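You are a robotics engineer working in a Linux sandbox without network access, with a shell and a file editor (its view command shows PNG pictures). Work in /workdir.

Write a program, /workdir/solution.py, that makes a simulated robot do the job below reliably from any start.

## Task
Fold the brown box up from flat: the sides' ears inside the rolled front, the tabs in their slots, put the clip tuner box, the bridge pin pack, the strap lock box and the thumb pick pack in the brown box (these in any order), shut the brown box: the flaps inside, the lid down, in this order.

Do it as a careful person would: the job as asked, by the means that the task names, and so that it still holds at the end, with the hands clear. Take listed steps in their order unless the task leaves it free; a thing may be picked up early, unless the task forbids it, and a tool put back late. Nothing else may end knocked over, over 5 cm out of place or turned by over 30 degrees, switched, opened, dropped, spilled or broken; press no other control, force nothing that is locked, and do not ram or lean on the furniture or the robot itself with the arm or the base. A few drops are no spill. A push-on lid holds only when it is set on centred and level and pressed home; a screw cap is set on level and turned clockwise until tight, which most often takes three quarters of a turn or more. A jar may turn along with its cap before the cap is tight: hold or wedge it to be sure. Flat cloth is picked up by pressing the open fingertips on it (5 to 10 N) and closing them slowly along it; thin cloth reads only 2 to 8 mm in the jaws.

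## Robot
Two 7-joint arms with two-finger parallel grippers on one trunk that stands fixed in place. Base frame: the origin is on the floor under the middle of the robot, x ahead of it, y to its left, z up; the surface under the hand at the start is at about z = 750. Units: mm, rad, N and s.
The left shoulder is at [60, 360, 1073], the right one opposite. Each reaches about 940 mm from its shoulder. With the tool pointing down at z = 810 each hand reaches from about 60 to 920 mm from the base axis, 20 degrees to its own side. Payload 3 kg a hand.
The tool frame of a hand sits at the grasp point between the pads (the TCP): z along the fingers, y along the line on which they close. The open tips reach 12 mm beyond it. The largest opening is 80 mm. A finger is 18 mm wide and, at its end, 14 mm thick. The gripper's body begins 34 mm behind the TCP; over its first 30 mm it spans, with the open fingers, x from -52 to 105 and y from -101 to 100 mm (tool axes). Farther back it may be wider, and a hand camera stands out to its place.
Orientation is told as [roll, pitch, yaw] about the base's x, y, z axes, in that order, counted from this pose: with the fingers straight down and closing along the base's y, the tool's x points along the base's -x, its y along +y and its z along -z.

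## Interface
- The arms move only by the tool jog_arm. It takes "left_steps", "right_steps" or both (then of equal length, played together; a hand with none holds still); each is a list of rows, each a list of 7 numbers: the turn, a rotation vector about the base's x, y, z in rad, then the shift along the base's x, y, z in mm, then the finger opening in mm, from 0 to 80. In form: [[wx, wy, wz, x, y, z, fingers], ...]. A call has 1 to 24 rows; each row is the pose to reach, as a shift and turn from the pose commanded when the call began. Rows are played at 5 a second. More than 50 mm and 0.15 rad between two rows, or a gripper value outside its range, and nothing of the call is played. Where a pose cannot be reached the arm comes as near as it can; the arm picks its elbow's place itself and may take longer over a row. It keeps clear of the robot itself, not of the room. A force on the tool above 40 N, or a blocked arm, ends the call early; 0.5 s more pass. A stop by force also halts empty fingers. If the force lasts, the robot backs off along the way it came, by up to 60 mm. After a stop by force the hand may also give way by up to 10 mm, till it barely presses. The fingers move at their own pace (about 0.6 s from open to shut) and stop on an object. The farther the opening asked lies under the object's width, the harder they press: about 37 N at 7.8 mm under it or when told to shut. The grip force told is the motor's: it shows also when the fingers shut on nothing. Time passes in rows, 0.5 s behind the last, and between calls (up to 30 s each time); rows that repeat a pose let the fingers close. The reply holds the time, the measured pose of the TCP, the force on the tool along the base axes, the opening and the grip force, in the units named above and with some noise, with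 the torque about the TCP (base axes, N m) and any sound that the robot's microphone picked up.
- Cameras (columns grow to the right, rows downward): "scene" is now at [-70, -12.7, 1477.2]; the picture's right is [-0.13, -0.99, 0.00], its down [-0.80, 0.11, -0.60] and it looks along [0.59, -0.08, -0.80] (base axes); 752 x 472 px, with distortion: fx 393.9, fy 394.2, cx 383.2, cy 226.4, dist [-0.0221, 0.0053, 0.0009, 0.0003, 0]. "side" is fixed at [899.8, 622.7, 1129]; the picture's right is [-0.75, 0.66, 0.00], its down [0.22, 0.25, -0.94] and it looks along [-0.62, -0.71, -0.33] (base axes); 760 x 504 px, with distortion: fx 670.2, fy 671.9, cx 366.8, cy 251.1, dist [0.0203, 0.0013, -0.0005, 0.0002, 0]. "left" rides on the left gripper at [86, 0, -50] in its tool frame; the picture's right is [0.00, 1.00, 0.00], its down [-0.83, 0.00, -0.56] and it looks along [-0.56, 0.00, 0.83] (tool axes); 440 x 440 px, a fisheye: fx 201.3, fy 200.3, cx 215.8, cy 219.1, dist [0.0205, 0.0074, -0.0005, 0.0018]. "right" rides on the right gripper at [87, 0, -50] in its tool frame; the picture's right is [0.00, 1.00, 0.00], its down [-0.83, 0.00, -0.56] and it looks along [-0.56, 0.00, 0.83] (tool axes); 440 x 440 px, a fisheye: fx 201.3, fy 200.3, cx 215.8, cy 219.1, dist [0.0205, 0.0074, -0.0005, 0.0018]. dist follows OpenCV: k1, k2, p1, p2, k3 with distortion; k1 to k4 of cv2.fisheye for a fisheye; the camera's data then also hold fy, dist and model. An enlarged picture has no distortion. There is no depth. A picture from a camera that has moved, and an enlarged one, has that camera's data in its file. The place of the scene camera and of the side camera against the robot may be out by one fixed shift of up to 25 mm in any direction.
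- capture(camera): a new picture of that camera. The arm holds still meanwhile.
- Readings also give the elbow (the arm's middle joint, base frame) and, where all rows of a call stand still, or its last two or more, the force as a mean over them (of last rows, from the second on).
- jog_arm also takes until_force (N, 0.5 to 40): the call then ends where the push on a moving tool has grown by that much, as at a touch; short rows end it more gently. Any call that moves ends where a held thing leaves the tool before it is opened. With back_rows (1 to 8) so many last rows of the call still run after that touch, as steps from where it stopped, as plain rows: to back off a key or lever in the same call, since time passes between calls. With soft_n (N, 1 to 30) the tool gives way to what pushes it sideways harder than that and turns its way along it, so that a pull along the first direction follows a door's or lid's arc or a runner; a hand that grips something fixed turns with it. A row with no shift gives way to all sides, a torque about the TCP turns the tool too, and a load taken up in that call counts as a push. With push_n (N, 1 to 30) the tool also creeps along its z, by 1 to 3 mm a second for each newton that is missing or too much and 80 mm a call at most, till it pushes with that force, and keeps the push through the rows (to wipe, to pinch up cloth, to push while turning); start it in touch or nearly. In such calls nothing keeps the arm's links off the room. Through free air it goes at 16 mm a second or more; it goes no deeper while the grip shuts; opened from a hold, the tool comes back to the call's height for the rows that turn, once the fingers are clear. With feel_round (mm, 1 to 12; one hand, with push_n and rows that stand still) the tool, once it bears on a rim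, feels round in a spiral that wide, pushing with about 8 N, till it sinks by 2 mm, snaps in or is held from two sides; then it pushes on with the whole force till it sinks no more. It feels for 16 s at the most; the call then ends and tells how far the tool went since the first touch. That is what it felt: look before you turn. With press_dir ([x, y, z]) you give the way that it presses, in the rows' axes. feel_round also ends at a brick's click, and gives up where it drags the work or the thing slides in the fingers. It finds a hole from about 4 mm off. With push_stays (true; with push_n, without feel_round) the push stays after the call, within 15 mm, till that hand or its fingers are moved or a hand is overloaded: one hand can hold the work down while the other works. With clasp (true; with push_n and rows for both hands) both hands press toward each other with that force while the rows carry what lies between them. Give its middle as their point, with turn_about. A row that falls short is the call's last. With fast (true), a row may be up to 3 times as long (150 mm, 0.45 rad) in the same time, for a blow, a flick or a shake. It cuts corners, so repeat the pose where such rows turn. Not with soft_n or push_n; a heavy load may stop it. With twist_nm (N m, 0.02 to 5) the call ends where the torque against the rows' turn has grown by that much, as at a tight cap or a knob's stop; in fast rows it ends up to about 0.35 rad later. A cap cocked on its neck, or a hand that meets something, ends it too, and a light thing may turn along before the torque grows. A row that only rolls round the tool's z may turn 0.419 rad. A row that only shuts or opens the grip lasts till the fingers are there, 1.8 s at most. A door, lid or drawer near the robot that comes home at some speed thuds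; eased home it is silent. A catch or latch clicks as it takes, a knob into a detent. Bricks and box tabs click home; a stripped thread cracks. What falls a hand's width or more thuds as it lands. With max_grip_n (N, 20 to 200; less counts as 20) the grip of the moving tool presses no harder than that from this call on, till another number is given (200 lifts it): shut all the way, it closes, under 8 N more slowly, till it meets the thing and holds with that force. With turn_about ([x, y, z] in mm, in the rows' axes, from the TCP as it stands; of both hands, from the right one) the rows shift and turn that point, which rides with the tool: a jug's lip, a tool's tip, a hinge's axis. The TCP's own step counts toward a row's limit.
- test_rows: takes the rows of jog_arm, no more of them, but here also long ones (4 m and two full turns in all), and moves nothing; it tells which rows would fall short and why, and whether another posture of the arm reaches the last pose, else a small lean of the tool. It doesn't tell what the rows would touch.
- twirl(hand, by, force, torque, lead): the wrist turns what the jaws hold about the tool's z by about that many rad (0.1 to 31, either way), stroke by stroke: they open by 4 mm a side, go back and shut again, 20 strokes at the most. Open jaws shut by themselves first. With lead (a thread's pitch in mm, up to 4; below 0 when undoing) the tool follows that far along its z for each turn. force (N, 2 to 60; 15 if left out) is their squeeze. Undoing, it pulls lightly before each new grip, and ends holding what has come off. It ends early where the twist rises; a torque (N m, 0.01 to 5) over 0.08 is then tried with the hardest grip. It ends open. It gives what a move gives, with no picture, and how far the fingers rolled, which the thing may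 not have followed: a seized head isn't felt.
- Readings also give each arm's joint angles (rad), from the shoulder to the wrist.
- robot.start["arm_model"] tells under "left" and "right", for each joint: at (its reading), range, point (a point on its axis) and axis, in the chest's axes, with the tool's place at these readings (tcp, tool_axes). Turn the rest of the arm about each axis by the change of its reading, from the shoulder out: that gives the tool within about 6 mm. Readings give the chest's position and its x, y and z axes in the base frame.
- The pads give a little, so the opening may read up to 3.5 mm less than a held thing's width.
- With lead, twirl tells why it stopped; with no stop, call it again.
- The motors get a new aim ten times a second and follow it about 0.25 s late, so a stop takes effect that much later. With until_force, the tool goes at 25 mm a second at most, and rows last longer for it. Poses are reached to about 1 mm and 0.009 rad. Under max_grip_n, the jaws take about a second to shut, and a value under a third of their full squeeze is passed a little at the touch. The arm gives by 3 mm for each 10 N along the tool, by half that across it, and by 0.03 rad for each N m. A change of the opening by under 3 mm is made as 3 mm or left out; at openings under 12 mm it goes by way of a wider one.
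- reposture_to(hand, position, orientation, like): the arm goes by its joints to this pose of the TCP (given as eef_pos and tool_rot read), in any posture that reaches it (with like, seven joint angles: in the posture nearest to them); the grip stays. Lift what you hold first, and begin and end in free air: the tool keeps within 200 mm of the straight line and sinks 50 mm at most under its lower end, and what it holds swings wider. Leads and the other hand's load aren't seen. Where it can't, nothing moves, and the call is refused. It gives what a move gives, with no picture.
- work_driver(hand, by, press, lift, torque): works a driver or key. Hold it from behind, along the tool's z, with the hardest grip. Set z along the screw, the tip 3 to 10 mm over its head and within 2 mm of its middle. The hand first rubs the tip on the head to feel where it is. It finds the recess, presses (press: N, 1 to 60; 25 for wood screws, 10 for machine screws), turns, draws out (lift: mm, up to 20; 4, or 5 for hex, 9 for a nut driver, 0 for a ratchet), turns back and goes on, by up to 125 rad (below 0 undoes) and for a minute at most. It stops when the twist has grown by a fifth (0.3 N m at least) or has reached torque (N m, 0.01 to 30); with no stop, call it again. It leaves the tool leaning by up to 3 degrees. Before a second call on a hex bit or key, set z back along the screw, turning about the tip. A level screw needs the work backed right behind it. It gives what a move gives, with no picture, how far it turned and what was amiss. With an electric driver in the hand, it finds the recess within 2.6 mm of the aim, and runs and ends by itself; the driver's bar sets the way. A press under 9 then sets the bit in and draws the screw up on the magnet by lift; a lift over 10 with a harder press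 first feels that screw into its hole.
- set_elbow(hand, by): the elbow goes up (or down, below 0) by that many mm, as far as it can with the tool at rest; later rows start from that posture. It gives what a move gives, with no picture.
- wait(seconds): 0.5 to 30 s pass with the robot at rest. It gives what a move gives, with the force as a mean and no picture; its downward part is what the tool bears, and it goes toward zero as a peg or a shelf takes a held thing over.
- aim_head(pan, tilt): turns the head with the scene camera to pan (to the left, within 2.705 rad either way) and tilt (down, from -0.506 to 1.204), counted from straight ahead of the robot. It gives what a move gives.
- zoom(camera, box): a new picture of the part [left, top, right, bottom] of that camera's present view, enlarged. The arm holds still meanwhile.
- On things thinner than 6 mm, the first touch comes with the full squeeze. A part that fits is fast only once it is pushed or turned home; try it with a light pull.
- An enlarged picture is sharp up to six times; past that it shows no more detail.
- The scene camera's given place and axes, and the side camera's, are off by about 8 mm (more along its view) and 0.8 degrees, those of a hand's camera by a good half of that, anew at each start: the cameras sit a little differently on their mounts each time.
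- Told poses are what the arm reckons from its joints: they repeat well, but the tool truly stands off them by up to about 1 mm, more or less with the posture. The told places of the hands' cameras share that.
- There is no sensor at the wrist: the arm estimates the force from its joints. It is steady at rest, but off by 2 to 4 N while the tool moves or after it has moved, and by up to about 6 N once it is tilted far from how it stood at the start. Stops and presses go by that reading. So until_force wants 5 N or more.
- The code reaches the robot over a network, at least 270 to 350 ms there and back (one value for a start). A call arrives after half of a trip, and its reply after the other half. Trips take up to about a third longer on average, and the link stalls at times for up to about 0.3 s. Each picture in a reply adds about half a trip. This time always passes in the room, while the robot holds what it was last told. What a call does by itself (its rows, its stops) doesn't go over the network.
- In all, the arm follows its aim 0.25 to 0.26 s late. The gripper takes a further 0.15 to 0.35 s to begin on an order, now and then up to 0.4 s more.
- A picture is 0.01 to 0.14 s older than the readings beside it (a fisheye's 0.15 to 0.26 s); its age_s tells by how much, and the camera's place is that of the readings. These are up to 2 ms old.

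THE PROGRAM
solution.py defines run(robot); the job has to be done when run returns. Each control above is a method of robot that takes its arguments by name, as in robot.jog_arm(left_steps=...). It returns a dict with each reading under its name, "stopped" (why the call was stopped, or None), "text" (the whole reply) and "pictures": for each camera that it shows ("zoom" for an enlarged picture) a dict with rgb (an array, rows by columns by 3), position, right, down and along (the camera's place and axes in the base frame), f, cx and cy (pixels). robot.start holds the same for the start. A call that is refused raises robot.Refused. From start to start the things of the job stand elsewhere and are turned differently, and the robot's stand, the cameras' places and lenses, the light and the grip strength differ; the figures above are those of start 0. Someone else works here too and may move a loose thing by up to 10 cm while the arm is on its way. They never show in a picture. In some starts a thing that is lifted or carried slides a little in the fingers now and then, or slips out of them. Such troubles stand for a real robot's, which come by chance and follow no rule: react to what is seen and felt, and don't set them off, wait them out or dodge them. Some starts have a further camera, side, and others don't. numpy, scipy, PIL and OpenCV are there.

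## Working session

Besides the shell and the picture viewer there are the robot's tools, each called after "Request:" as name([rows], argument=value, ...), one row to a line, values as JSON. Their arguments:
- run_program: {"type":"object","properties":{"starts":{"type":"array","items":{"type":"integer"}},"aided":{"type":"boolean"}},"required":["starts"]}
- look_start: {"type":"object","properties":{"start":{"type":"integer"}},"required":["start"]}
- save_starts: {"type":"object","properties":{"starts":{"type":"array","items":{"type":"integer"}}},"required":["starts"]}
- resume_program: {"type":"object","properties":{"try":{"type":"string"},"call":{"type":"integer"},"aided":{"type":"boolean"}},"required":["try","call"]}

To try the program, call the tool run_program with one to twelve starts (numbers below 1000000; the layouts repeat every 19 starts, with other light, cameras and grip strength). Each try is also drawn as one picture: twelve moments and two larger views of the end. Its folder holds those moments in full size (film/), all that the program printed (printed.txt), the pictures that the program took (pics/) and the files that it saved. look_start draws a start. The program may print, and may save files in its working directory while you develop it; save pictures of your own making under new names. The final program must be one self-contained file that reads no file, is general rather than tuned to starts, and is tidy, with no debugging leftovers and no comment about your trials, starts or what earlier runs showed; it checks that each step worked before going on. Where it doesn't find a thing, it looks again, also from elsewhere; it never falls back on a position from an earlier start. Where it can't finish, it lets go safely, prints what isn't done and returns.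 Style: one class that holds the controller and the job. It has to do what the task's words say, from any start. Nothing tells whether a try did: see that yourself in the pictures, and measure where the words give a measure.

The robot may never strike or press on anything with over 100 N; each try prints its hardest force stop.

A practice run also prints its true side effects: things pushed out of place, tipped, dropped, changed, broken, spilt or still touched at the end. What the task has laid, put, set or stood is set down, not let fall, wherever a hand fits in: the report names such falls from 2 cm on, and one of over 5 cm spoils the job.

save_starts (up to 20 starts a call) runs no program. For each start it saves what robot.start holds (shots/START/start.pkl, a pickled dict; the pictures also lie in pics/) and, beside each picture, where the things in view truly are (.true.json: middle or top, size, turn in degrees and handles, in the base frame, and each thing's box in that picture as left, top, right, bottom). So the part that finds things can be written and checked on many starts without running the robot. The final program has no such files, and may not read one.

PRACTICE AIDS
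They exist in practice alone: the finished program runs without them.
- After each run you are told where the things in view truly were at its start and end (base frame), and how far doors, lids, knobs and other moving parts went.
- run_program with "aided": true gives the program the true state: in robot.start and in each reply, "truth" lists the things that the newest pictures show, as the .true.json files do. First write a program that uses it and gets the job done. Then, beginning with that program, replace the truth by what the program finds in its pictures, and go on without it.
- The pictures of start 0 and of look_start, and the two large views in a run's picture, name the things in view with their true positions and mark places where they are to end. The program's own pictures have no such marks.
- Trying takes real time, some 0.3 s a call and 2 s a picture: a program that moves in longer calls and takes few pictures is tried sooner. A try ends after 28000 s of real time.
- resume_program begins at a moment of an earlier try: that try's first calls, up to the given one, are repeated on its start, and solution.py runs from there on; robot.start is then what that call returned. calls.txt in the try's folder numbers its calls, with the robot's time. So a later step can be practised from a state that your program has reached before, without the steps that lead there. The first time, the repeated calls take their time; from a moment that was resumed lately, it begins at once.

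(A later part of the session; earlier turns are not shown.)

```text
truly, at the start (base frame, mm): brown box middle [483.0, -132.0, 751.0], turned -11.0 degrees; clip tuner box middle [414.0, -395.0, 759.0], turned -79.0 degrees; brown box inside top [483.0, -130.0, 753.0], turned -11.0 degrees; bridge pin pack middle [387.0, 321.0, 758.0], turned -129.0 degrees; strap lock box middle [546.0, -351.0, 759.0], turned -97.0 degrees; thumb pick pack middle [489.0, 282.0, 758.0], turned -132.0 degrees; brown box wall top middle [455.0, -274.0, 751.0], turned to -0.0 degrees (shut 90.0, open 0.0); brown box inner wall middle [450.0, -302.0, 751.0], turned to -0.0 degrees (shut 90.0, open 0.0); brown box front wall middle [461.0, -247.0, 751.0], turned to -0.0 degrees (shut 90.0, open 0.0); cross screwdriver middle [645.0, 220.0, 765.0], turned -97.0 degrees; largest hex key middle [727.0, 230.0, 765.0], turned to -0.0 degrees (shut 0.0, open 180.0); brown box right front ear middle [553.0, -265.0, 751.0], turned to 0.0 degrees (shut 90.0, open 0.0); second hex key middle [733.0, 236.0, 765.0], turned to -0.0 degrees (shut 0.0, open 180.0); third hex key middle [737.0, 241.0, 765.0], turned to -0.0 degrees (shut 0.0, open 180.0); smallest hex key middle [741.0, 247.0, 765.0], turned to -0.0 degrees (shut 0.0, open 180.0); folding hex key set middle [735.0, 230.0, 761.0], turned -78.0 degrees
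truly, at the end (base frame, mm): brown box middle [460.0, -148.0, 751.0], turned 0.0 degrees; clip tuner box middle [437.0, -181.0, 762.0], turned 179.0 degrees; brown box inside top [460.0, -147.0, 753.0], turned 0.0 degrees; bridge pin pack middle [496.0, -177.0, 761.0], turned -90.0 degrees; strap lock box middle [484.0, -108.0, 762.0], turned 180.0 degrees; thumb pick pack middle [426.0, -112.0, 761.0], turned -91.0 degrees; brown box wall top middle [460.0, -237.0, 802.0], turned to 88.2 degrees (shut 90.0, open 0.0); brown box right front ear middle [500.0, -237.0, 777.0], turned to 89.6 degrees (shut 90.0, open 0.0); brown box front wall middle [460.0, -240.0, 777.0], turned to 89.4 degrees (shut 90.0, open 0.0); brown box inner wall middle [460.0, -233.0, 777.0], turned to 90.9 degrees (shut 90.0, open 0.0); brown box lid flap middle [460.0, -229.0, 777.0], turned to 86.5 degrees (shut 90.0, open 0.0); brown box left front ear middle [420.0, -237.0, 777.0], turned to 89.6 degrees (shut 90.0, open 0.0); cross screwdriver middle [645.0, 220.0, 765.0], turned -97.0 degrees; brown box lid middle [460.0, -141.0, 800.0], turned to 93.3 degrees (shut 90.0, open 0.0); brown box right side middle [530.0, -148.0, 777.0], turned to 89.7 degrees (shut 90.0, open 0.0); brown box right lid wing middle [525.0, -144.0, 780.0], turned to 89.9 degrees (shut 90.0, open 0.0)
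truly, parts that move: brown box wall top turns from 90 (shut) to 0 (open) degrees: -0 at the start, -0.1 to 97.7 on the way, 88.2 at the end; brown box inner wall turns from 90 (shut) to 0 (open) degrees: -0 at the start, -0 to 109.2 on the way, 90.9 at the end; brown box front wall turns from 90 (shut) to 0 (open) degrees: -0 at the start, -0.1 to 90.6 on the way, 89.4 at the end; largest hex key turns from 0 (shut) to 180 (open) degrees: -0 at the start, -0 to -0 on the way, -0 at the end; brown box right front ear turns from 90 (shut) to 0 (open) degrees: 0 at the start, -51.8 to 91.4 on the way, 89.6 at the end; second hex key turns from 0 (shut) to 180 (open) degrees: -0 at the start, -0 to -0 on the way, -0 at the end; third hex key turns from 0 (shut) to 180 (open) degrees: -0 at the start, -0 to -0 on the way, -0 at the end; smallest hex key turns from 0 (shut) to 180 (open) degrees: -0 at the start, -0 to -0 on the way, -0 at the end
Trouble while trying to bring the blank to the bench's edge: stopped in row 6 (right hand): the force on the tool passed its limit at 40 N (the readings are from after the stop); the commanded pose is now the measured one
```

```bash
cd /workdir/fin; python3 show.py 098 67 69 | cut -c1-230; python3 show.py 098 66 | cut -c1-230 | head -26; python3 show.py 098 67 69 >/dev/null
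```

```text
== 098_start67
 20.4 at(155,-71,18.0) err(-1.1,0.7,-0.3) q0.99 F2,5 
  edge 215.1 -0.3 work(375,-40) 4
MARK #11 survey
  park tpp from(160,333,9) to(188,401,-18) lean0
  spot tpp True 130 0.84 at(161,334,96) err(1.7,1.1,-2.0) 
 63.1 at(155,-71,18.0) moved(-0,0,0.0) err(-1.2,0.9,-0.3) q0.99 F4,4 
  park slb from(-37,-250,-28) to(-41,-271,-18) lean0
  spot slb True 130 0.85 at(-35,-252,150) err(1.0,1.1,-1.0) 
 90.2 at(155,-70,18.0) moved(-0,0,0.0) err(-1.2,1.2,-0.3) q1.00 F3,4 
  skim 0.0
 106.3 at(144,-34,17.6) moved(1,-2,-0.4) err(-0.8,1.3,0.3) q0.98 F4,4 
  contacts (-120.7, 192) (133.3, -30)
  ! 113.6 skim:1065 left hand out of reach, approached as far as the arm can: row 2 (row 2: the arm would meet the robot's body; short by 19.0 mm and 0.017 rad)
     l[ 57 302 148] w0.0 F[-2  1  1] q[-2.1  0.8  2.1  3.  -1.   0.8 -0.5] r[  60 -112  127] w0.0 F[-2  2  2] q[-1.2 -0.5  1.8  2.5  0.9  0.7 -1.8]
  TROUBLE out of reach
     l[ 57 302 148] w0.0 F[-2  1  1] q[-2.1  0.8  2.1  3.  -1.   0.8 -0.5] r[  60 -112  127] w0.0 F[-2  2  2] q[-1.2 -0.5  1.8  2.5  0.9  0.7 -1.8]
  shot 1 trouble fr=0 to=-0 in=-0 li=-0 fl=0 fs=-0 fw=0 ffe=0 nfe=0 [ 1. -1.  1.] 0.0
 124.8 at(144,-34,17.6) moved(-0,-0,-0.0) err(-0.9,1.2,0.3) q0.98 F3,4 
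  contacts (-120.7, 192) (133.3, -30)
  ! 131.9 skim:1065 left hand out of reach, approached as far as the arm can: row 2 (row 2: the arm would meet the robot's body; short by 19.0 mm and 0.017 rad)
     l[ 57 302 147] w0.0 F[-1  0  1] q[-2.   0.8  2.1  3.  -1.   0.8 -0.5] r[  61 -112  127] w0.0 F[-3  1  3] q[-1.2 -0.5  1.8  2.5  0.8  0.7 -1.7]
  TROUBLE out of reach
     l[ 57 302 147] w0.0 F[-1  0  1] q[-2.   0.8  2.1  3.  -1.   0.8 -0.5] r[  61 -112  127] w0.0 F[-3  1  3] q[-1.2 -0.5  1.8  2.5  0.8  0.7 -1.7]
  shot 2 trouble fr=0 to=-0 in=-0 li=-0 fl=0 fs=-0 fw=0 ffe=0 nfe=0 [ 1. -1.  1.] 0.0
 141.4 at(144,-34,17.6) moved(0,0,0.0) err(-0.9,1.4,0.3) q0.99 F2,4 
  contacts (-120.7, 192) (133.3, -30)
  ! 148.0 skim:1065 left hand out of reach, approached as far as the arm can: row 2 (row 2: the arm would meet the robot's body; short by 21.0 mm and 0.017 rad)
     l[ 58 302 147] w0.0 F[1 0 1] q[-2.1  0.8  2.1  3.  -1.   0.8 -0.5] r[  61 -112  127] w0.0 F[-3  1  2] q[-1.2 -0.5  1.8  2.5  0.8  0.7 -1.7]
  TROUBLE out of reach
     l[ 58 302 147] w0.0 F[1 0 1] q[-2.1  0.8  2.1  3.  -1.   0.8 -0.5] r[  61 -112  127] w0.0 F[-3  1  2] q[-1.2 -0.5  1.8  2.5  0.8  0.7 -1.7]
  shot 3 trouble fr=0 to=-0 in=-0 li=-0 fl=0 fs=-0 fw=0 ffe=0 nfe=0 [ 1. -1.  1.] 0.0
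 157.8 at(144,-34,17.6) moved(0,-0,0.0) err(-0.6,1.3,0.3) q0.97 F2,4 
  contacts (-120.7, 192) (133.3, -30)
  ! 165.1 skim:1065 left hand out of reach, approached as far as the arm can: row 2 (row 2: the arm would meet the robot's body; short by 21.0 mm and 0.017 rad)
     l[ 58 302 147] w0.0 F[-1  0  1] q[-2.   0.8  2.1  3.  -1.   0.8 -0.5] r[  61 -112  127] w0.0 F[-2 -1  1] q[-1.2 -0.4  1.8  2.5  0.7  0.7 -1.7]
  TROUBLE out of reach
     l[ 58 302 147] w0.0 F[-1  0  1] q[-2.   0.8  2.1  3.  -1.   0.8 -0.5] r[  61 -112  127] w0.0 F[-2 -1  1] q[-1.2 -0.4  1.8  2.5  0.7  0.7 -1.7]
  shot 4 trouble fr=0 to=-0 in=-0 li=-0 fl=0 fs=-0 fw=0 ffe=0 nfe=0 [ 1. -1.  1.] 0.0
 176.0 at(144,-34,17.6) moved(-0,-0,0.0) err(-0.9,1.1,0.3) q0.99 F3,4 
  contacts (-120.7, 192) (133.3, -30)
  ! 182.7 skim:1065 left hand out of reach, approached as far as the arm can: row 2 (row 2: the arm would meet the robot's body; short by 21.0 mm and 0.017 rad)
     l[ 58 302 147] w0.0 F[-1  1  2] q[-2.   0.8  2.1  3.  -1.   0.8 -0.5] r[  61 -111  127] w0.0 F[-2  0  0] q[-1.1 -0.7  1.7  2.5  1.   0.8 -1.9]
  TROUBLE out of reach
     l[ 58 302 147] w0.0 F[-1  1  2] q[-2.   0.8  2.1  3.  -1.   0.8 -0.5] r[  61 -111  127] w0.0 F[-2  0  0] q[-1.1 -0.7  1.7  2.5  1.   0.8 -1.9]
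  shot 5 trouble fr=0 to=-0 in=-0 li=-0 fl=0 fs=-0 fw=0 ffe=0 nfe=0 [ 1. -1.  1.] 0.0
 192.4 at(144,-34,17.6) moved(0,0,-0.0) err(-0.6,1.3,0.3) q0.98 F3,4 
  shot 6 end fr=0 to=-0 in=-0 li=-0 fl=0 fw=0 ffe=0 ns=0 nfe=0 [ 1. -1.  1.] 0.0
END 201.4 48
== 098_start69
 20.6 at(154,-61,22.0) err(-0.0,0.9,-0.2) q0.96 F2,3 
  edge 265.9 -0.2 work(426,-74) 4
MARK #11 survey
  park slb from(-78,-255,13) to(-77,-260,-22) lean0
  spot slb True 130 0.81 at(-77,-256,13) err(0.6,0.5,-0.5) 
 61.7 at(154,-61,22.0) moved(-0,0,-0.0) err(-0.3,1.2,-0.3) q0.95 F3,3 
  park ctb from(-147,-228,-29) to(-21,-283,-18) lean4
  spot ctb True 130 0.86 at(-148,-228,59) err(0.6,1.0,-1.0) 
 89.6 at(154,-61,22.0) moved(0,-0,0.1) err(0.0,1.0,-0.2) q0.97 F2,3 
  contacts (-120.7, 235) (133.3, 10)
  ! 98.2 skim:1065 left hand out of reach, approached as far as the arm can: row 1 elbow left -55 -> [118.9, 306.0, 1389.9]
     l[-129  235   62] w0.0 F[0 0 0] q[-0.9  0.   1.8  3.  -0.3  0.1  0.1] r[141  10  62] w0.0 F[-3  1 -2] q[-1.6 -0.9  2.2  1.9  1.   0.9 -1.9]
  skim 0.0 0.9
  ! 108.8 push_sideways:1100 left hand out of reach, approached as far as the arm can: row 3 (row 3: the arm would meet the robot's body; short by 11.0 mm and 0.0 rad)
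     l[-127  235   42] w0.0 F[0 0 0] q[ 0.3  0.1  0.3  3.  -1.   0.  -0. ] r[140  11  51] w0.0 F[-2  0 -1] q[-1.5 -0.8  2.1  2.2  1.1  0.8 -1.7]
  ! 109.9 go_home:817 left hand out of reach, approached as far as the arm can: row 1 (row 1: the arm would meet the robot's body; short by 61.0 mm and 0.0 rad)
     l[-127  235   42] w0.0 F[ 0  1 -1] q[ 0.3  0.1  0.3  3.  -1.   0.  -0. ] r[140  10 101] w0.0 F[-2  1 -1] q[-1.4 -0.7  2.   2.2  1.   0.8 -1.6]
  ! 111.0 let_go:837 left hand out of reach, approached as far as the arm can: row 1 elbow left -55 -> [157.0, 308.1, 1381.0]
     l[-127  235   42] w0.0 F[ 0  1 -2] q[ 0.3  0.1  0.3  3.  -1.   0.  -0. ] r[140  10 101] w0.0 F[-2  1 -1] q[-1.4 -0.7  2.   2.2  1.   0.8 -1.6]
  ! 113.8 let_go:849 left hand out of reach, approached as far as the arm can: row 2 (row 2: joint 4 at its end (1 is at the shoulder); short by 15.0 mm and 0.0 rad)
     l[-127  235   42] w0.0 F[ 0  1 -2] q[ 0.3  0.1  0.3  3.  -1.   0.  -0. ] r[140  11 146] w0.0 F[ 0 -1 -1] q[-1.3 -0.7  1.9  2.2  0.9  0.9 -1.6]
  ! 114.8 go_home:817 left hand out of reach, approached as far as the arm can: row 1 (row 1: the arm would meet the robot's body; short by 61.0 mm and 0.0 rad)
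     l[-127  235   42] w0.0 F[ 0  1 -2] q[ 0.3  0.1  0.3  3.  -1.   0.  -0. ] r[140  11 146] w0.0 F[ 0  0 -1] q[-1.3 -0.7  1.9  2.2  0.9  0.9 -1.6]
  ! 115.8 let_go:837 left hand out of reach, approached as far as the arm can: row 1 elbow left -55 -> [157.0, 308.1, 1381.0]
     l[-127  235   42] w0.0 F[ 0  1 -2] q[ 0.3  0.1  0.3  3.  -1.   0.  -0. ] r[140  11 146] w0.0 F[ 0  0 -1] q[-1.3 -0.7  1.9  2.2  0.9  0.9 -1.6]
  ! 118.7 let_go:849 left hand out of reach, approached as far as the arm can: row 2 (row 2: joint 4 at its end (1 is at the shoulder); short by 15.0 mm and 0.0 rad)
     l[-127  235   42] w0.0 F[ 0  1 -2] q[ 0.3  0.1  0.3  3.  -1.   0.  -0. ] r[139  11 190] w0.0 F[-2 -1  1] q[-1.2 -0.6  1.7  2.2  0.8  1.  -1.5]
  ! 119.7 go_home:817 left hand out of reach, approached as far as the arm can: row 1 (row 1: the arm would meet the robot's body; short by 61.0 mm and 0.0 rad)
     l[-127  235   42] w0.0 F[ 0  1 -2] q[ 0.3  0.1  0.3  3.  -1.   0.  -0. ] r[139  11 190] w0.0 F[-2 -1  1] q[-1.2 -0.6  1.7  2.2  0.8  1.  -1.5]
  shot 1 end ba=0 li=-0 fl=0 fs=-0 fw=0 ffe=0 fbe=0 nw=-1 nbe=0 [ 2. -4.  2.] 1.0
END 119.7 35
== 098_start66
 18.7 at(136,-52,-10.5) err(-0.1,1.0,0.3) q0.98 F1,2 
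  edge 466.2 -0.2 work(566,-48) 4
MARK #11 survey
  contacts (71.3, 336) (80.8, -162)
  skim 0.5 0.6
 54.0 at(93,-53,-0.3) moved(3,-5,-0.3) err(0.6,1.1,-0.5) q0.96 F2,3 q2=-1.42 #24 bring the blank to the
 76.9 at(107,-55,5.9) moved(14,-2,6.2) err(0.0,0.9,-0.3) ns=34/35 q0.96 F14,5 q2=-1.42 #34 near side 44 #35 push the blank back
 101.7 at(107,-55,5.7) moved(-0,1,-0.2) err(-0.0,1.4,-0.5) fs=11/14 q0.98 F16,4 q2=-1.44 #46 far side 16
 124.5 at(106,-54,5.7) moved(-1,0,0.1) err(0.2,1.5,-0.4) fs=45/47 q0.99 F4,20  #57 far side 50
 150.2 at(116,-57,8.0) moved(9,-4,2.3) err(-0.2,0.8,-0.2) fw=16/17 q0.96 F12,6 q2=-1.45 #68 far wing 18
  ! 158.3 enter:804 right hand out of reach, approached as far as the arm can: row 7 (row 7: the arm is stretched; short by 6.0 mm and 0.035 rad)
     l[-104  390  141] w59.8 F[0 0 0] q[-1.8  0.6  1.8  2.8 -0.9  0.7  0.9] r[134 -37  82] w0.0 F[ 0  1 -2] q[-2.5 -1.5  2.1  0.5  1.   1.8  0.1]
  ! 161.7 tilt:1146 right hand out of reach, approached as far as the arm can: row 2 (row 2: joint 3 at its end (1 is at the shoulder); short by 18.0 mm and 0.0 rad)
     l[-79 226  46] w59.8 F[ 0  0 -1] q[-0.6  0.6  1.   2.4 -1.2  0.6  1.5] r[133 -36  65] w0.0 F[1 1 0] q[-2.6 -1.5  2.2  0.4  1.   1.8  0.1]
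  TROUBLE out of reach
     l[-79 226  46] w59.8 F[ 0  0 -1] q[-0.6  0.6  1.   2.4 -1.2  0.6  1.5] r[133 -36  65] w0.0 F[1 1 0] q[-2.6 -1.5  2.2  0.4  1.   1.8  0.1]
  shot 1 trouble ba=-1 li=0 fl=0 fs=47 ffe=0 fbe=0 nw=0 nbe=1 [ 0. -1.  2.] 0.0
  ! 163.7 let_go:849 right hand out of reach, approached as far as the arm can: row 2 (row 2: the arm is stretched; short by 8.0 mm and 0.0 rad)
     l[-79 226  46] w59.8 F[ 0  0 -1] q[-0.6  0.6  1.   2.4 -1.2  0.6  1.5] r[134 -37  71] w0.0 F[ 1  0 -1] q[-2.6 -1.5  2.2  0.4  1.   1.8  0.1]
 170.8 at(116,-57,8.0) moved(0,1,-0.0) err(0.3,1.3,-0.2) nw=9 q0.96 F2,2 q2=-1.49
  ! 177.8 enter:804 right hand out of reach, approached as far as the arm can: row 7 (row 7: the arm is stretched; short by 8.0 mm and 0.035 rad)
     l[-103  391  141] w59.8 F[-1  1  0] q[-1.8  0.6  1.8  2.8 -0.9  0.8  0.9] r[134 -36  85] w0.0 F[ 1  2 -2] q[-2.5 -1.4  2.2  0.5  1.   1.8  0.1]
  ! 181.2 tilt:1146 right hand out of reach, approached as far as the arm can: row 2 (row 2: the arm is stretched; short by 19.0 mm and 0.017 rad)
     l[-79 225  46] w59.8 F[-1 -1  0] q[-0.7  0.7  1.   2.4 -1.3  0.6  1.5] r[132 -38  65] w0.0 F[1 2 0] q[-2.6 -1.5  2.2  0.4  1.   1.8  0.1]
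  TROUBLE out of reach
```

```bash
cd /workdir/fin; for s in 57 58 60 61 68 71 75; do echo == $s; grep -B3 -A1 TROUBLE ../runs/098_start$s/log.txt | grep -v "^MARK\|TROUBLE\|^--" | cut -c1-215 | uniq; done
```

```text
== 57
  spot slb True 130 0.84 at(114,-342,48) err(2.8,1.8,0.0) 
  ! 680.8 carry:1378 stopped in row 5 (right hand): the held thing left the tool; the commanded pose is now the
     l[ 41 389 193] w79.9 F[0 0 3] q[-1.5  0.9  1.7  2.5 -1.   1.1 -0.7] r[37 -9 80] w0.0 F[-2  0  0] q[-1.4 -0.8  1.9  2.3  1.1  0.9 -0.4]
     l[ 41 389 192] w79.9 F[ 0 -1  2] q[-1.5  0.9  1.7  2.5 -1.   1.1 -0.7] r[25 42 80] w0.0 F[-1 -1  1] q[-1.3 -0.9  1.9  2.3  1.2  0.9 -0.1]
  spot slb True 130 0.82 at(60,-146,-1) err(0.1,-0.2,-1.5) 
  ! 728.9 pick:1355 stopped in row 2 (right hand): the force on the tool passed its limit at 40 N (the reading
     l[ 40 390 192] w79.9 F[ 0 -2  2] q[-1.5  0.8  1.7  2.5 -1.   1.1 -0.7] r[  60 -144   64] w79.9 F[-1 -1  1] q[-1.6 -0.9  1.9  2.4  1.3  0.9 -0.6]
== 58
  look 413.9 at(87,-63,-2.1) moved(-9,1,-1.8) err(-7.0,0.8,-2.4) fr=53/90 to=51/71 in=64/107 fs=78/88 q0.64 F3,9 
  ! 428.0 roll_front:1269 stopped in row 10 (right hand): the force on the tool passed its limit at 40 N (the readin
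     l[71 49 37] w2.6 F[1 5 2] q[-0.4  1.1  1.   2.  -1.2  0.6 -0.3] r[  1 -92  69] w43.8 F[-1 -4  7] q[-1.4 -0.7  1.9  2.5  1.6  0.9 -0.7]
== 60
  look 483.9 at(143,-105,-0.4) moved(-6,-2,-0.4) err(1.3,-0.7,0.6) fl=57/62 q0.88 F3,4 
  spot ctb True 130 0.74 at(-71,-226,174) err(19.7,-22.1,6.0) 
     l[ 43 392 192] w79.9 F[ 0 -1  0] q[-1.5  0.8  1.7  2.5 -0.9  1.  -0.7] r[ -51 -254   80] w79.5 F[3 3 1] q[-1.4 -0.8  1.7  2.8  1.4  0.8 -0.9]
  shot 2 trouble fr=90 to=84 in=95 li=-1 fl=62 fw=90 ffe=90 nw=89 nfe=90 [-1.  1.  1.] -1.0
  look 499.4 at(143,-105,-0.4) moved(0,-0,0.0) err(1.5,-0.9,0.6) q0.92 F2,4 
  spot ctb True 130 0.73 at(-101,-182,164) err(5.7,0.9,-0.5) 
     l[ 37 390 192] w79.9 F[ 1 -1  0] q[-1.5  0.8  1.7  2.5 -0.9  1.  -0.7] r[ -71 -226   80] w79.5 F[2 2 0] q[-1.2 -0.8  1.7  2.8  1.4  0.8 -0.7]
== 61
  ! 186.5 tilt:1147 stopped in row 4 (right hand): the force on the tool passed its limit at 40 N (the reading
     l[87 30 17] w79.9 F[0 2 3] q[-0.3  1.4  1.2  1.7 -1.1  1.2 -1.9] r[-94  61  19] w0.0 F[1 3 0] q[-0.8 -1.   2.2  2.5  1.7  0.3  0. ]
     l[-79 225  82] w59.6 F[-1  0  0] q[-0.9 -0.5  1.8  2.8  1.2  0.5 -0.1] r[134  63  79] w0.0 F[ 1 -2  0] q[-1.8 -1.1  2.1  1.5  1.   1.6 -0. ]
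  ! 291.5 tilt:1146 left hand out of reach, approached as far as the arm can: row 4 (row 4: the arm would meet the other arm; short by 7.0 mm and 0.0 rad)
     l[-78 225  26] w59.6 F[0 3 2] q[-1.9 -0.3  2.8  2.7  0.9  0.1  0. ] r[115  62  19] w0.0 F[ 0 -1  2] q[-1.8 -1.2  2.1  1.6  1.1  1.5 -0.1]
== 68
  skim -1.1
  ! 200.7 push_along:1106 stopped in row 6 (right hand): the force on the tool passed its limit at 40 N (the reading
     l[ 40 390 192] w80.0 F[0 0 0] q[-1.5  0.8  1.8  2.6 -0.9  1.  -0.6] r[   0 -189   13] w60.1 F[-1  0  0] q[-1.9 -0.5  2.3  2.7  1.4  0.4 -2.5]
== 71
  ! 248.9 tilt:1147 right hand out of reach, approached as far as the arm can: row 10 (row 10: the arm would meet the robot's body; short by 18.0 mm and 0.052 rad)
     l[ 80 239  17] w60.1 F[-1  3 24] q[-0.9  1.3  1.2  2.3 -1.5  1.1 -1.8] r[-45  72 110] w0.0 F[-3  0 -1] q[-0.4 -1.7  1.9  2.6  1.8  0.8  0.2]
== 75
  ! 283.5 tilt:1147 right hand out of reach, approached as far as the arm can: row 9 (row 9: the arm would meet the robot's body; short by 5.0 mm and 0.017 rad)
     l[ 81 240  17] w60.2 F[-1  3 23] q[-0.9  1.3  1.2  2.2 -1.5  1.1 -1.9] r[-48  73 106] w0.0 F[-3  1  1] q[-0.4 -1.7  1.9  2.6  1.8  0.8  0.2]
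```

```bash
cd /workdir/fin; cat t9.py t11.py; python3 show.py 098 -g 'near side 44|front 18|roll the|click|contacts|skim [-0-9]' | cut -c1-150
```

```text
"""replays the survey of earlier runs offline -> /tmp/surveys.pkl"""
import pickle,cv2,numpy as np,glob,json,sys,os
from P import *
def load(f):
    p=json.load(open(f)); p['rgb']=cv2.imread(f[:-4]+'png')[:,:,::-1].copy(); return p
class R:
    Refused=KeyError
    def __init__(s,d): s.fs=[f for f in sorted(glob.glob(f'/workdir/runs/{d}/pics/*.json')) if not os.path.basename(f).startswith('000')]
    def capture(s,camera):
        f=next(f for f in s.fs if camera in os.path.basename(f)); s.fs.remove(f); return {'pictures':{camera:load(f)}}
def survey(d):
    j=BoxPacker.__new__(BoxPacker); j.robot=R(d); j.errors={h:np.zeros(6) for h in HANDS}; j.card={}; j.goods={}; j.bumps=[]; j.clicks=0
    j.travel=lambda *a:None; j.go_home=lambda:None; j.survey(); return j
if __name__=='__main__':
    out={}
    for d in sys.argv[1:]:
        j=survey(d); out[d]=dict(box=j.box,edge=j.edge,work=j.work,errors=j.errors,card=j.card,goods=j.goods); print(d,{k:round(v) for k,v in j.box.items()},flush=True)
    pickle.dump(out,open('surveys.pkl','wb'))
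from t10 import *
for d,s in S.items():
    V=views(d); p=lying_on(V[::2],s['box']); j=BoxPacker.__new__(BoxPacker); j.__dict__.update(s); j.overlying=p; j.work=s['work']=work_place(frame_at(j.box,0,min([0,*room_behind(j.box,p)])),j.edge)
    o=[]
    for i in range(5):
        if j.overhangs(): break
        sh=j.shift()
        if sh: j.box=frame_at(j.box,0,sh); o.append(f'along{sh:.0f}')
        else: j.box=slide_plan(j.box,j.edge)[0][-1]; o.append('side')
        o.append('(%.0f,%.0f)'%(place_in(j.edge,j.box)[0],j.box['y']))
    print(d,len(p),round(min(room_behind(s['box'],p),default=999)),*o,'work y',round(s['work']['y']))
== 098_start57
  skim 0.0
  contacts (71.3, 336) (80.8, -162)
  skim -0.6 -0.5
 162.5 at(94,-116,-0.4) moved(2,-0,-0.3) err(0.5,1.7,0.5) ns=30 q0.95 F20,5 q2=-1.53 #73 near side 44
 443.4 at(146,-118,4.2) moved(-0,-0,-0.1) err(-0.3,1.4,0.0) fr=18/17 q0.83 F6,29  #197 front 18
  ! 483.4 press:1282 heard: click, click
 496.9 at(147,-101,4.6) moved(2,-1,0.4) err(1.1,-0.4,0.5) fr=90/89 to=90/86 in=90/93 q0.87 F5,5  #221 roll the front in 52,5
== 098_start58
  contacts (71.3, 336) (80.8, -162)
  skim 0.3 -0.3
 71.8 at(94,-82,-0.4) moved(2,-1,-0.0) err(-0.7,0.4,-0.7) ns=32 q0.96 F23,5  #34 near side 44 #35 push the blank back
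 339.5 at(96,-81,-0.4) moved(1,-0,-0.2) err(0.5,0.9,-0.7) fr=16/17 q0.67 F3,28  #155 front 18
  ! 465.4 press:1282 heard: click, click
 477.4 at(90,-32,-2.6) moved(1,2,0.0) err(0.3,-0.4,0.1) fr=90/89 to=90/89 in=90/90 q0.76 F2,4  #213 roll the front in 52,5
== 098_start60
  contacts (71.3, 336) (80.8, -162)
  skim 0.6 -0.3
 103.5 at(95,-103,-0.2) moved(2,-1,-0.2) err(0.8,0.8,-0.2) ns=34 q0.97 F22,6 q2=-1.55 #46 near side 44
 360.3 at(158,-105,3.2) moved(3,-1,0.3) err(0.6,0.5,0.2) fr=18/17 q0.86 F5,27  #164 front 18
  ! 396.8 press:1282 heard: click, click
 409.9 at(160,-88,3.3) moved(3,-0,0.1) err(2.4,0.2,0.3) fr=90/89 to=90/86 in=90/93 q0.95 F2,6  #187 roll the front in 52,5
== 098_start61
  skim 0.5
  contacts (71.3, 336) (80.8, -162)
  skim -0.0 -0.0
 153.2 at(96,-82,-0.4) moved(3,-0,-0.0) err(1.5,1.3,0.4) ns=39 q0.95 F26,4  #69 near side 44
 460.0 at(179,-87,2.4) moved(1,-1,-0.4) err(1.4,-0.2,0.1) fr=18/17 ffe=70/80 nfe=72/82 q0.83 F4,28  #213 front 18
  ! 499.7 press:1282 heard: click, click
 512.9 at(180,-70,2.4) moved(1,0,0.0) err(2.6,-0.1,0.2) fr=90/89 to=90/89 in=90/90 q0.75 F4,7  #238 roll the front in 52,5
== 098_start63
  contacts (-131.8, 120) (133.3, -70)
  skim 0.3 0.3
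 108.7 at(92,-33,1.0) moved(2,-1,0.1) err(-0.4,-0.6,-0.3) ns=35 q0.81 F24,5 q2=-1.53 #47 near side 44
 372.7 at(151,-30,4.8) moved(0,1,0.4) err(-1.3,1.9,0.5) fr=16/18 q0.77 F4,22  #163 front 18
  ! 408.3 press:1282 heard: click, click
 419.9 at(150,-13,5.3) moved(-0,0,0.5) err(0.1,-0.3,0.0) fr=90/89 to=90/85 in=90/94 q0.87 F4,8  #183 roll the front in 52,5
== 098_start64
  contacts (-131.8, 120) (80.8, -162)
  skim 0.2 0.7
 143.0 at(93,-35,0.6) moved(2,-0,0.0) err(0.8,0.5,0.2) ns=30 q0.95 F23,6  #60 near side 44
 420.7 at(164,-37,2.7) moved(2,-3,-0.1) err(1.6,-3.3,0.4) fr=20/17 q0.80 F5,26  #177 front 18
  ! 459.3 press:1282 heard: click, click
 471.9 at(165,-22,2.8) moved(2,-2,0.0) err(1.7,-1.0,0.4) fr=90/89 to=90/89 in=90/90 q0.74 F5,6  #198 roll the front in 52,5
== 098_start66
  contacts (71.3, 336) (80.8, -162)
  skim 0.5 0.6
 76.9 at(107,-55,5.9) moved(14,-2,6.2) err(0.0,0.9,-0.3) ns=34/35 q0.96 F14,5 q2=-1.42 #34 near side 44 #35 push the blank back
== 098_start67
  skim 0.0
  contacts (-120.7, 192) (133.3, -30)
  contacts (-120.7, 192) (133.3, -30)
  contacts (-120.7, 192) (133.3, -30)
  contacts (-120.7, 192) (133.3, -30)
  contacts (-120.7, 192) (133.3, -30)
== 098_start68
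  skim 0.3
  contacts (120.7, 280) (80.8, -162)
  skim -0.4 -0.4
  skim -1.1
 233.7 at(94,-137,-0.1) moved(3,0,-0.1) err(0.6,1.3,-0.3) ns=35 q0.93 F18,7 q2=-1.43 #117 near side 44
 525.1 at(154,-140,4.3) moved(1,-1,-0.1) err(1.5,0.6,0.1) fr=17/17 q0.81 F5,29  #257 front 18
  ! 560.1 press:1282 heard: click, click
 574.0 at(153,-126,4.7) moved(0,-2,0.4) err(1.6,-1.0,0.5) fr=90/89 to=90/89 in=90/90 q0.86 F3,8  #278 roll the front in 52,5
== 098_start69
  contacts (-120.7, 235) (133.3, 10)
  skim 0.0 0.9
== 098_start71
  skim 0.3
  contacts (-131.8, 120) (80.8, -162)
  skim -0.2 -0.0
 156.8 at(92,-78,0.3) moved(2,-0,-0.4) err(0.0,1.0,0.4) ns=31 q0.92 F26,6  #68 near side 44
 455.0 at(163,-81,3.8) moved(0,-1,0.2) err(-0.0,-0.4,-0.2) fr=18/17 q0.84 F4,29  #197 front 18
  ! 509.0 press:1282 heard: click, click
 522.0 at(158,-66,3.8) moved(-3,-1,0.0) err(0.6,-0.8,-0.1) fr=90/90 to=90/82 in=90/98 q0.86 F4,21  #222 roll the front in 52,5
== 098_start75
  skim 0.8
  contacts (120.7, 280) (80.8, -162)
  skim -1.1 -0.2
 198.3 at(95,-86,-0.2) moved(3,-0,0.0) err(1.0,0.8,-0.3) ns=36 q0.99 F23,4  #88 near side 44
 485.6 at(165,-89,2.1) moved(3,-1,0.0) err(1.4,0.7,0.0) fr=18/17 q0.79 F4,29  #219 front 18
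  ! 523.6 press:1282 heard: click, click stopped in row 9 (right hand): the held thing left the tool; the commanded pose is now the
 538.8 at(168,-72,2.0) moved(3,0,-0.1) err(2.0,-0.1,-0.1) fr=90/89 to=90/90 in=90/90 q0.70 F2,8  #243 roll the front in 52,5
```

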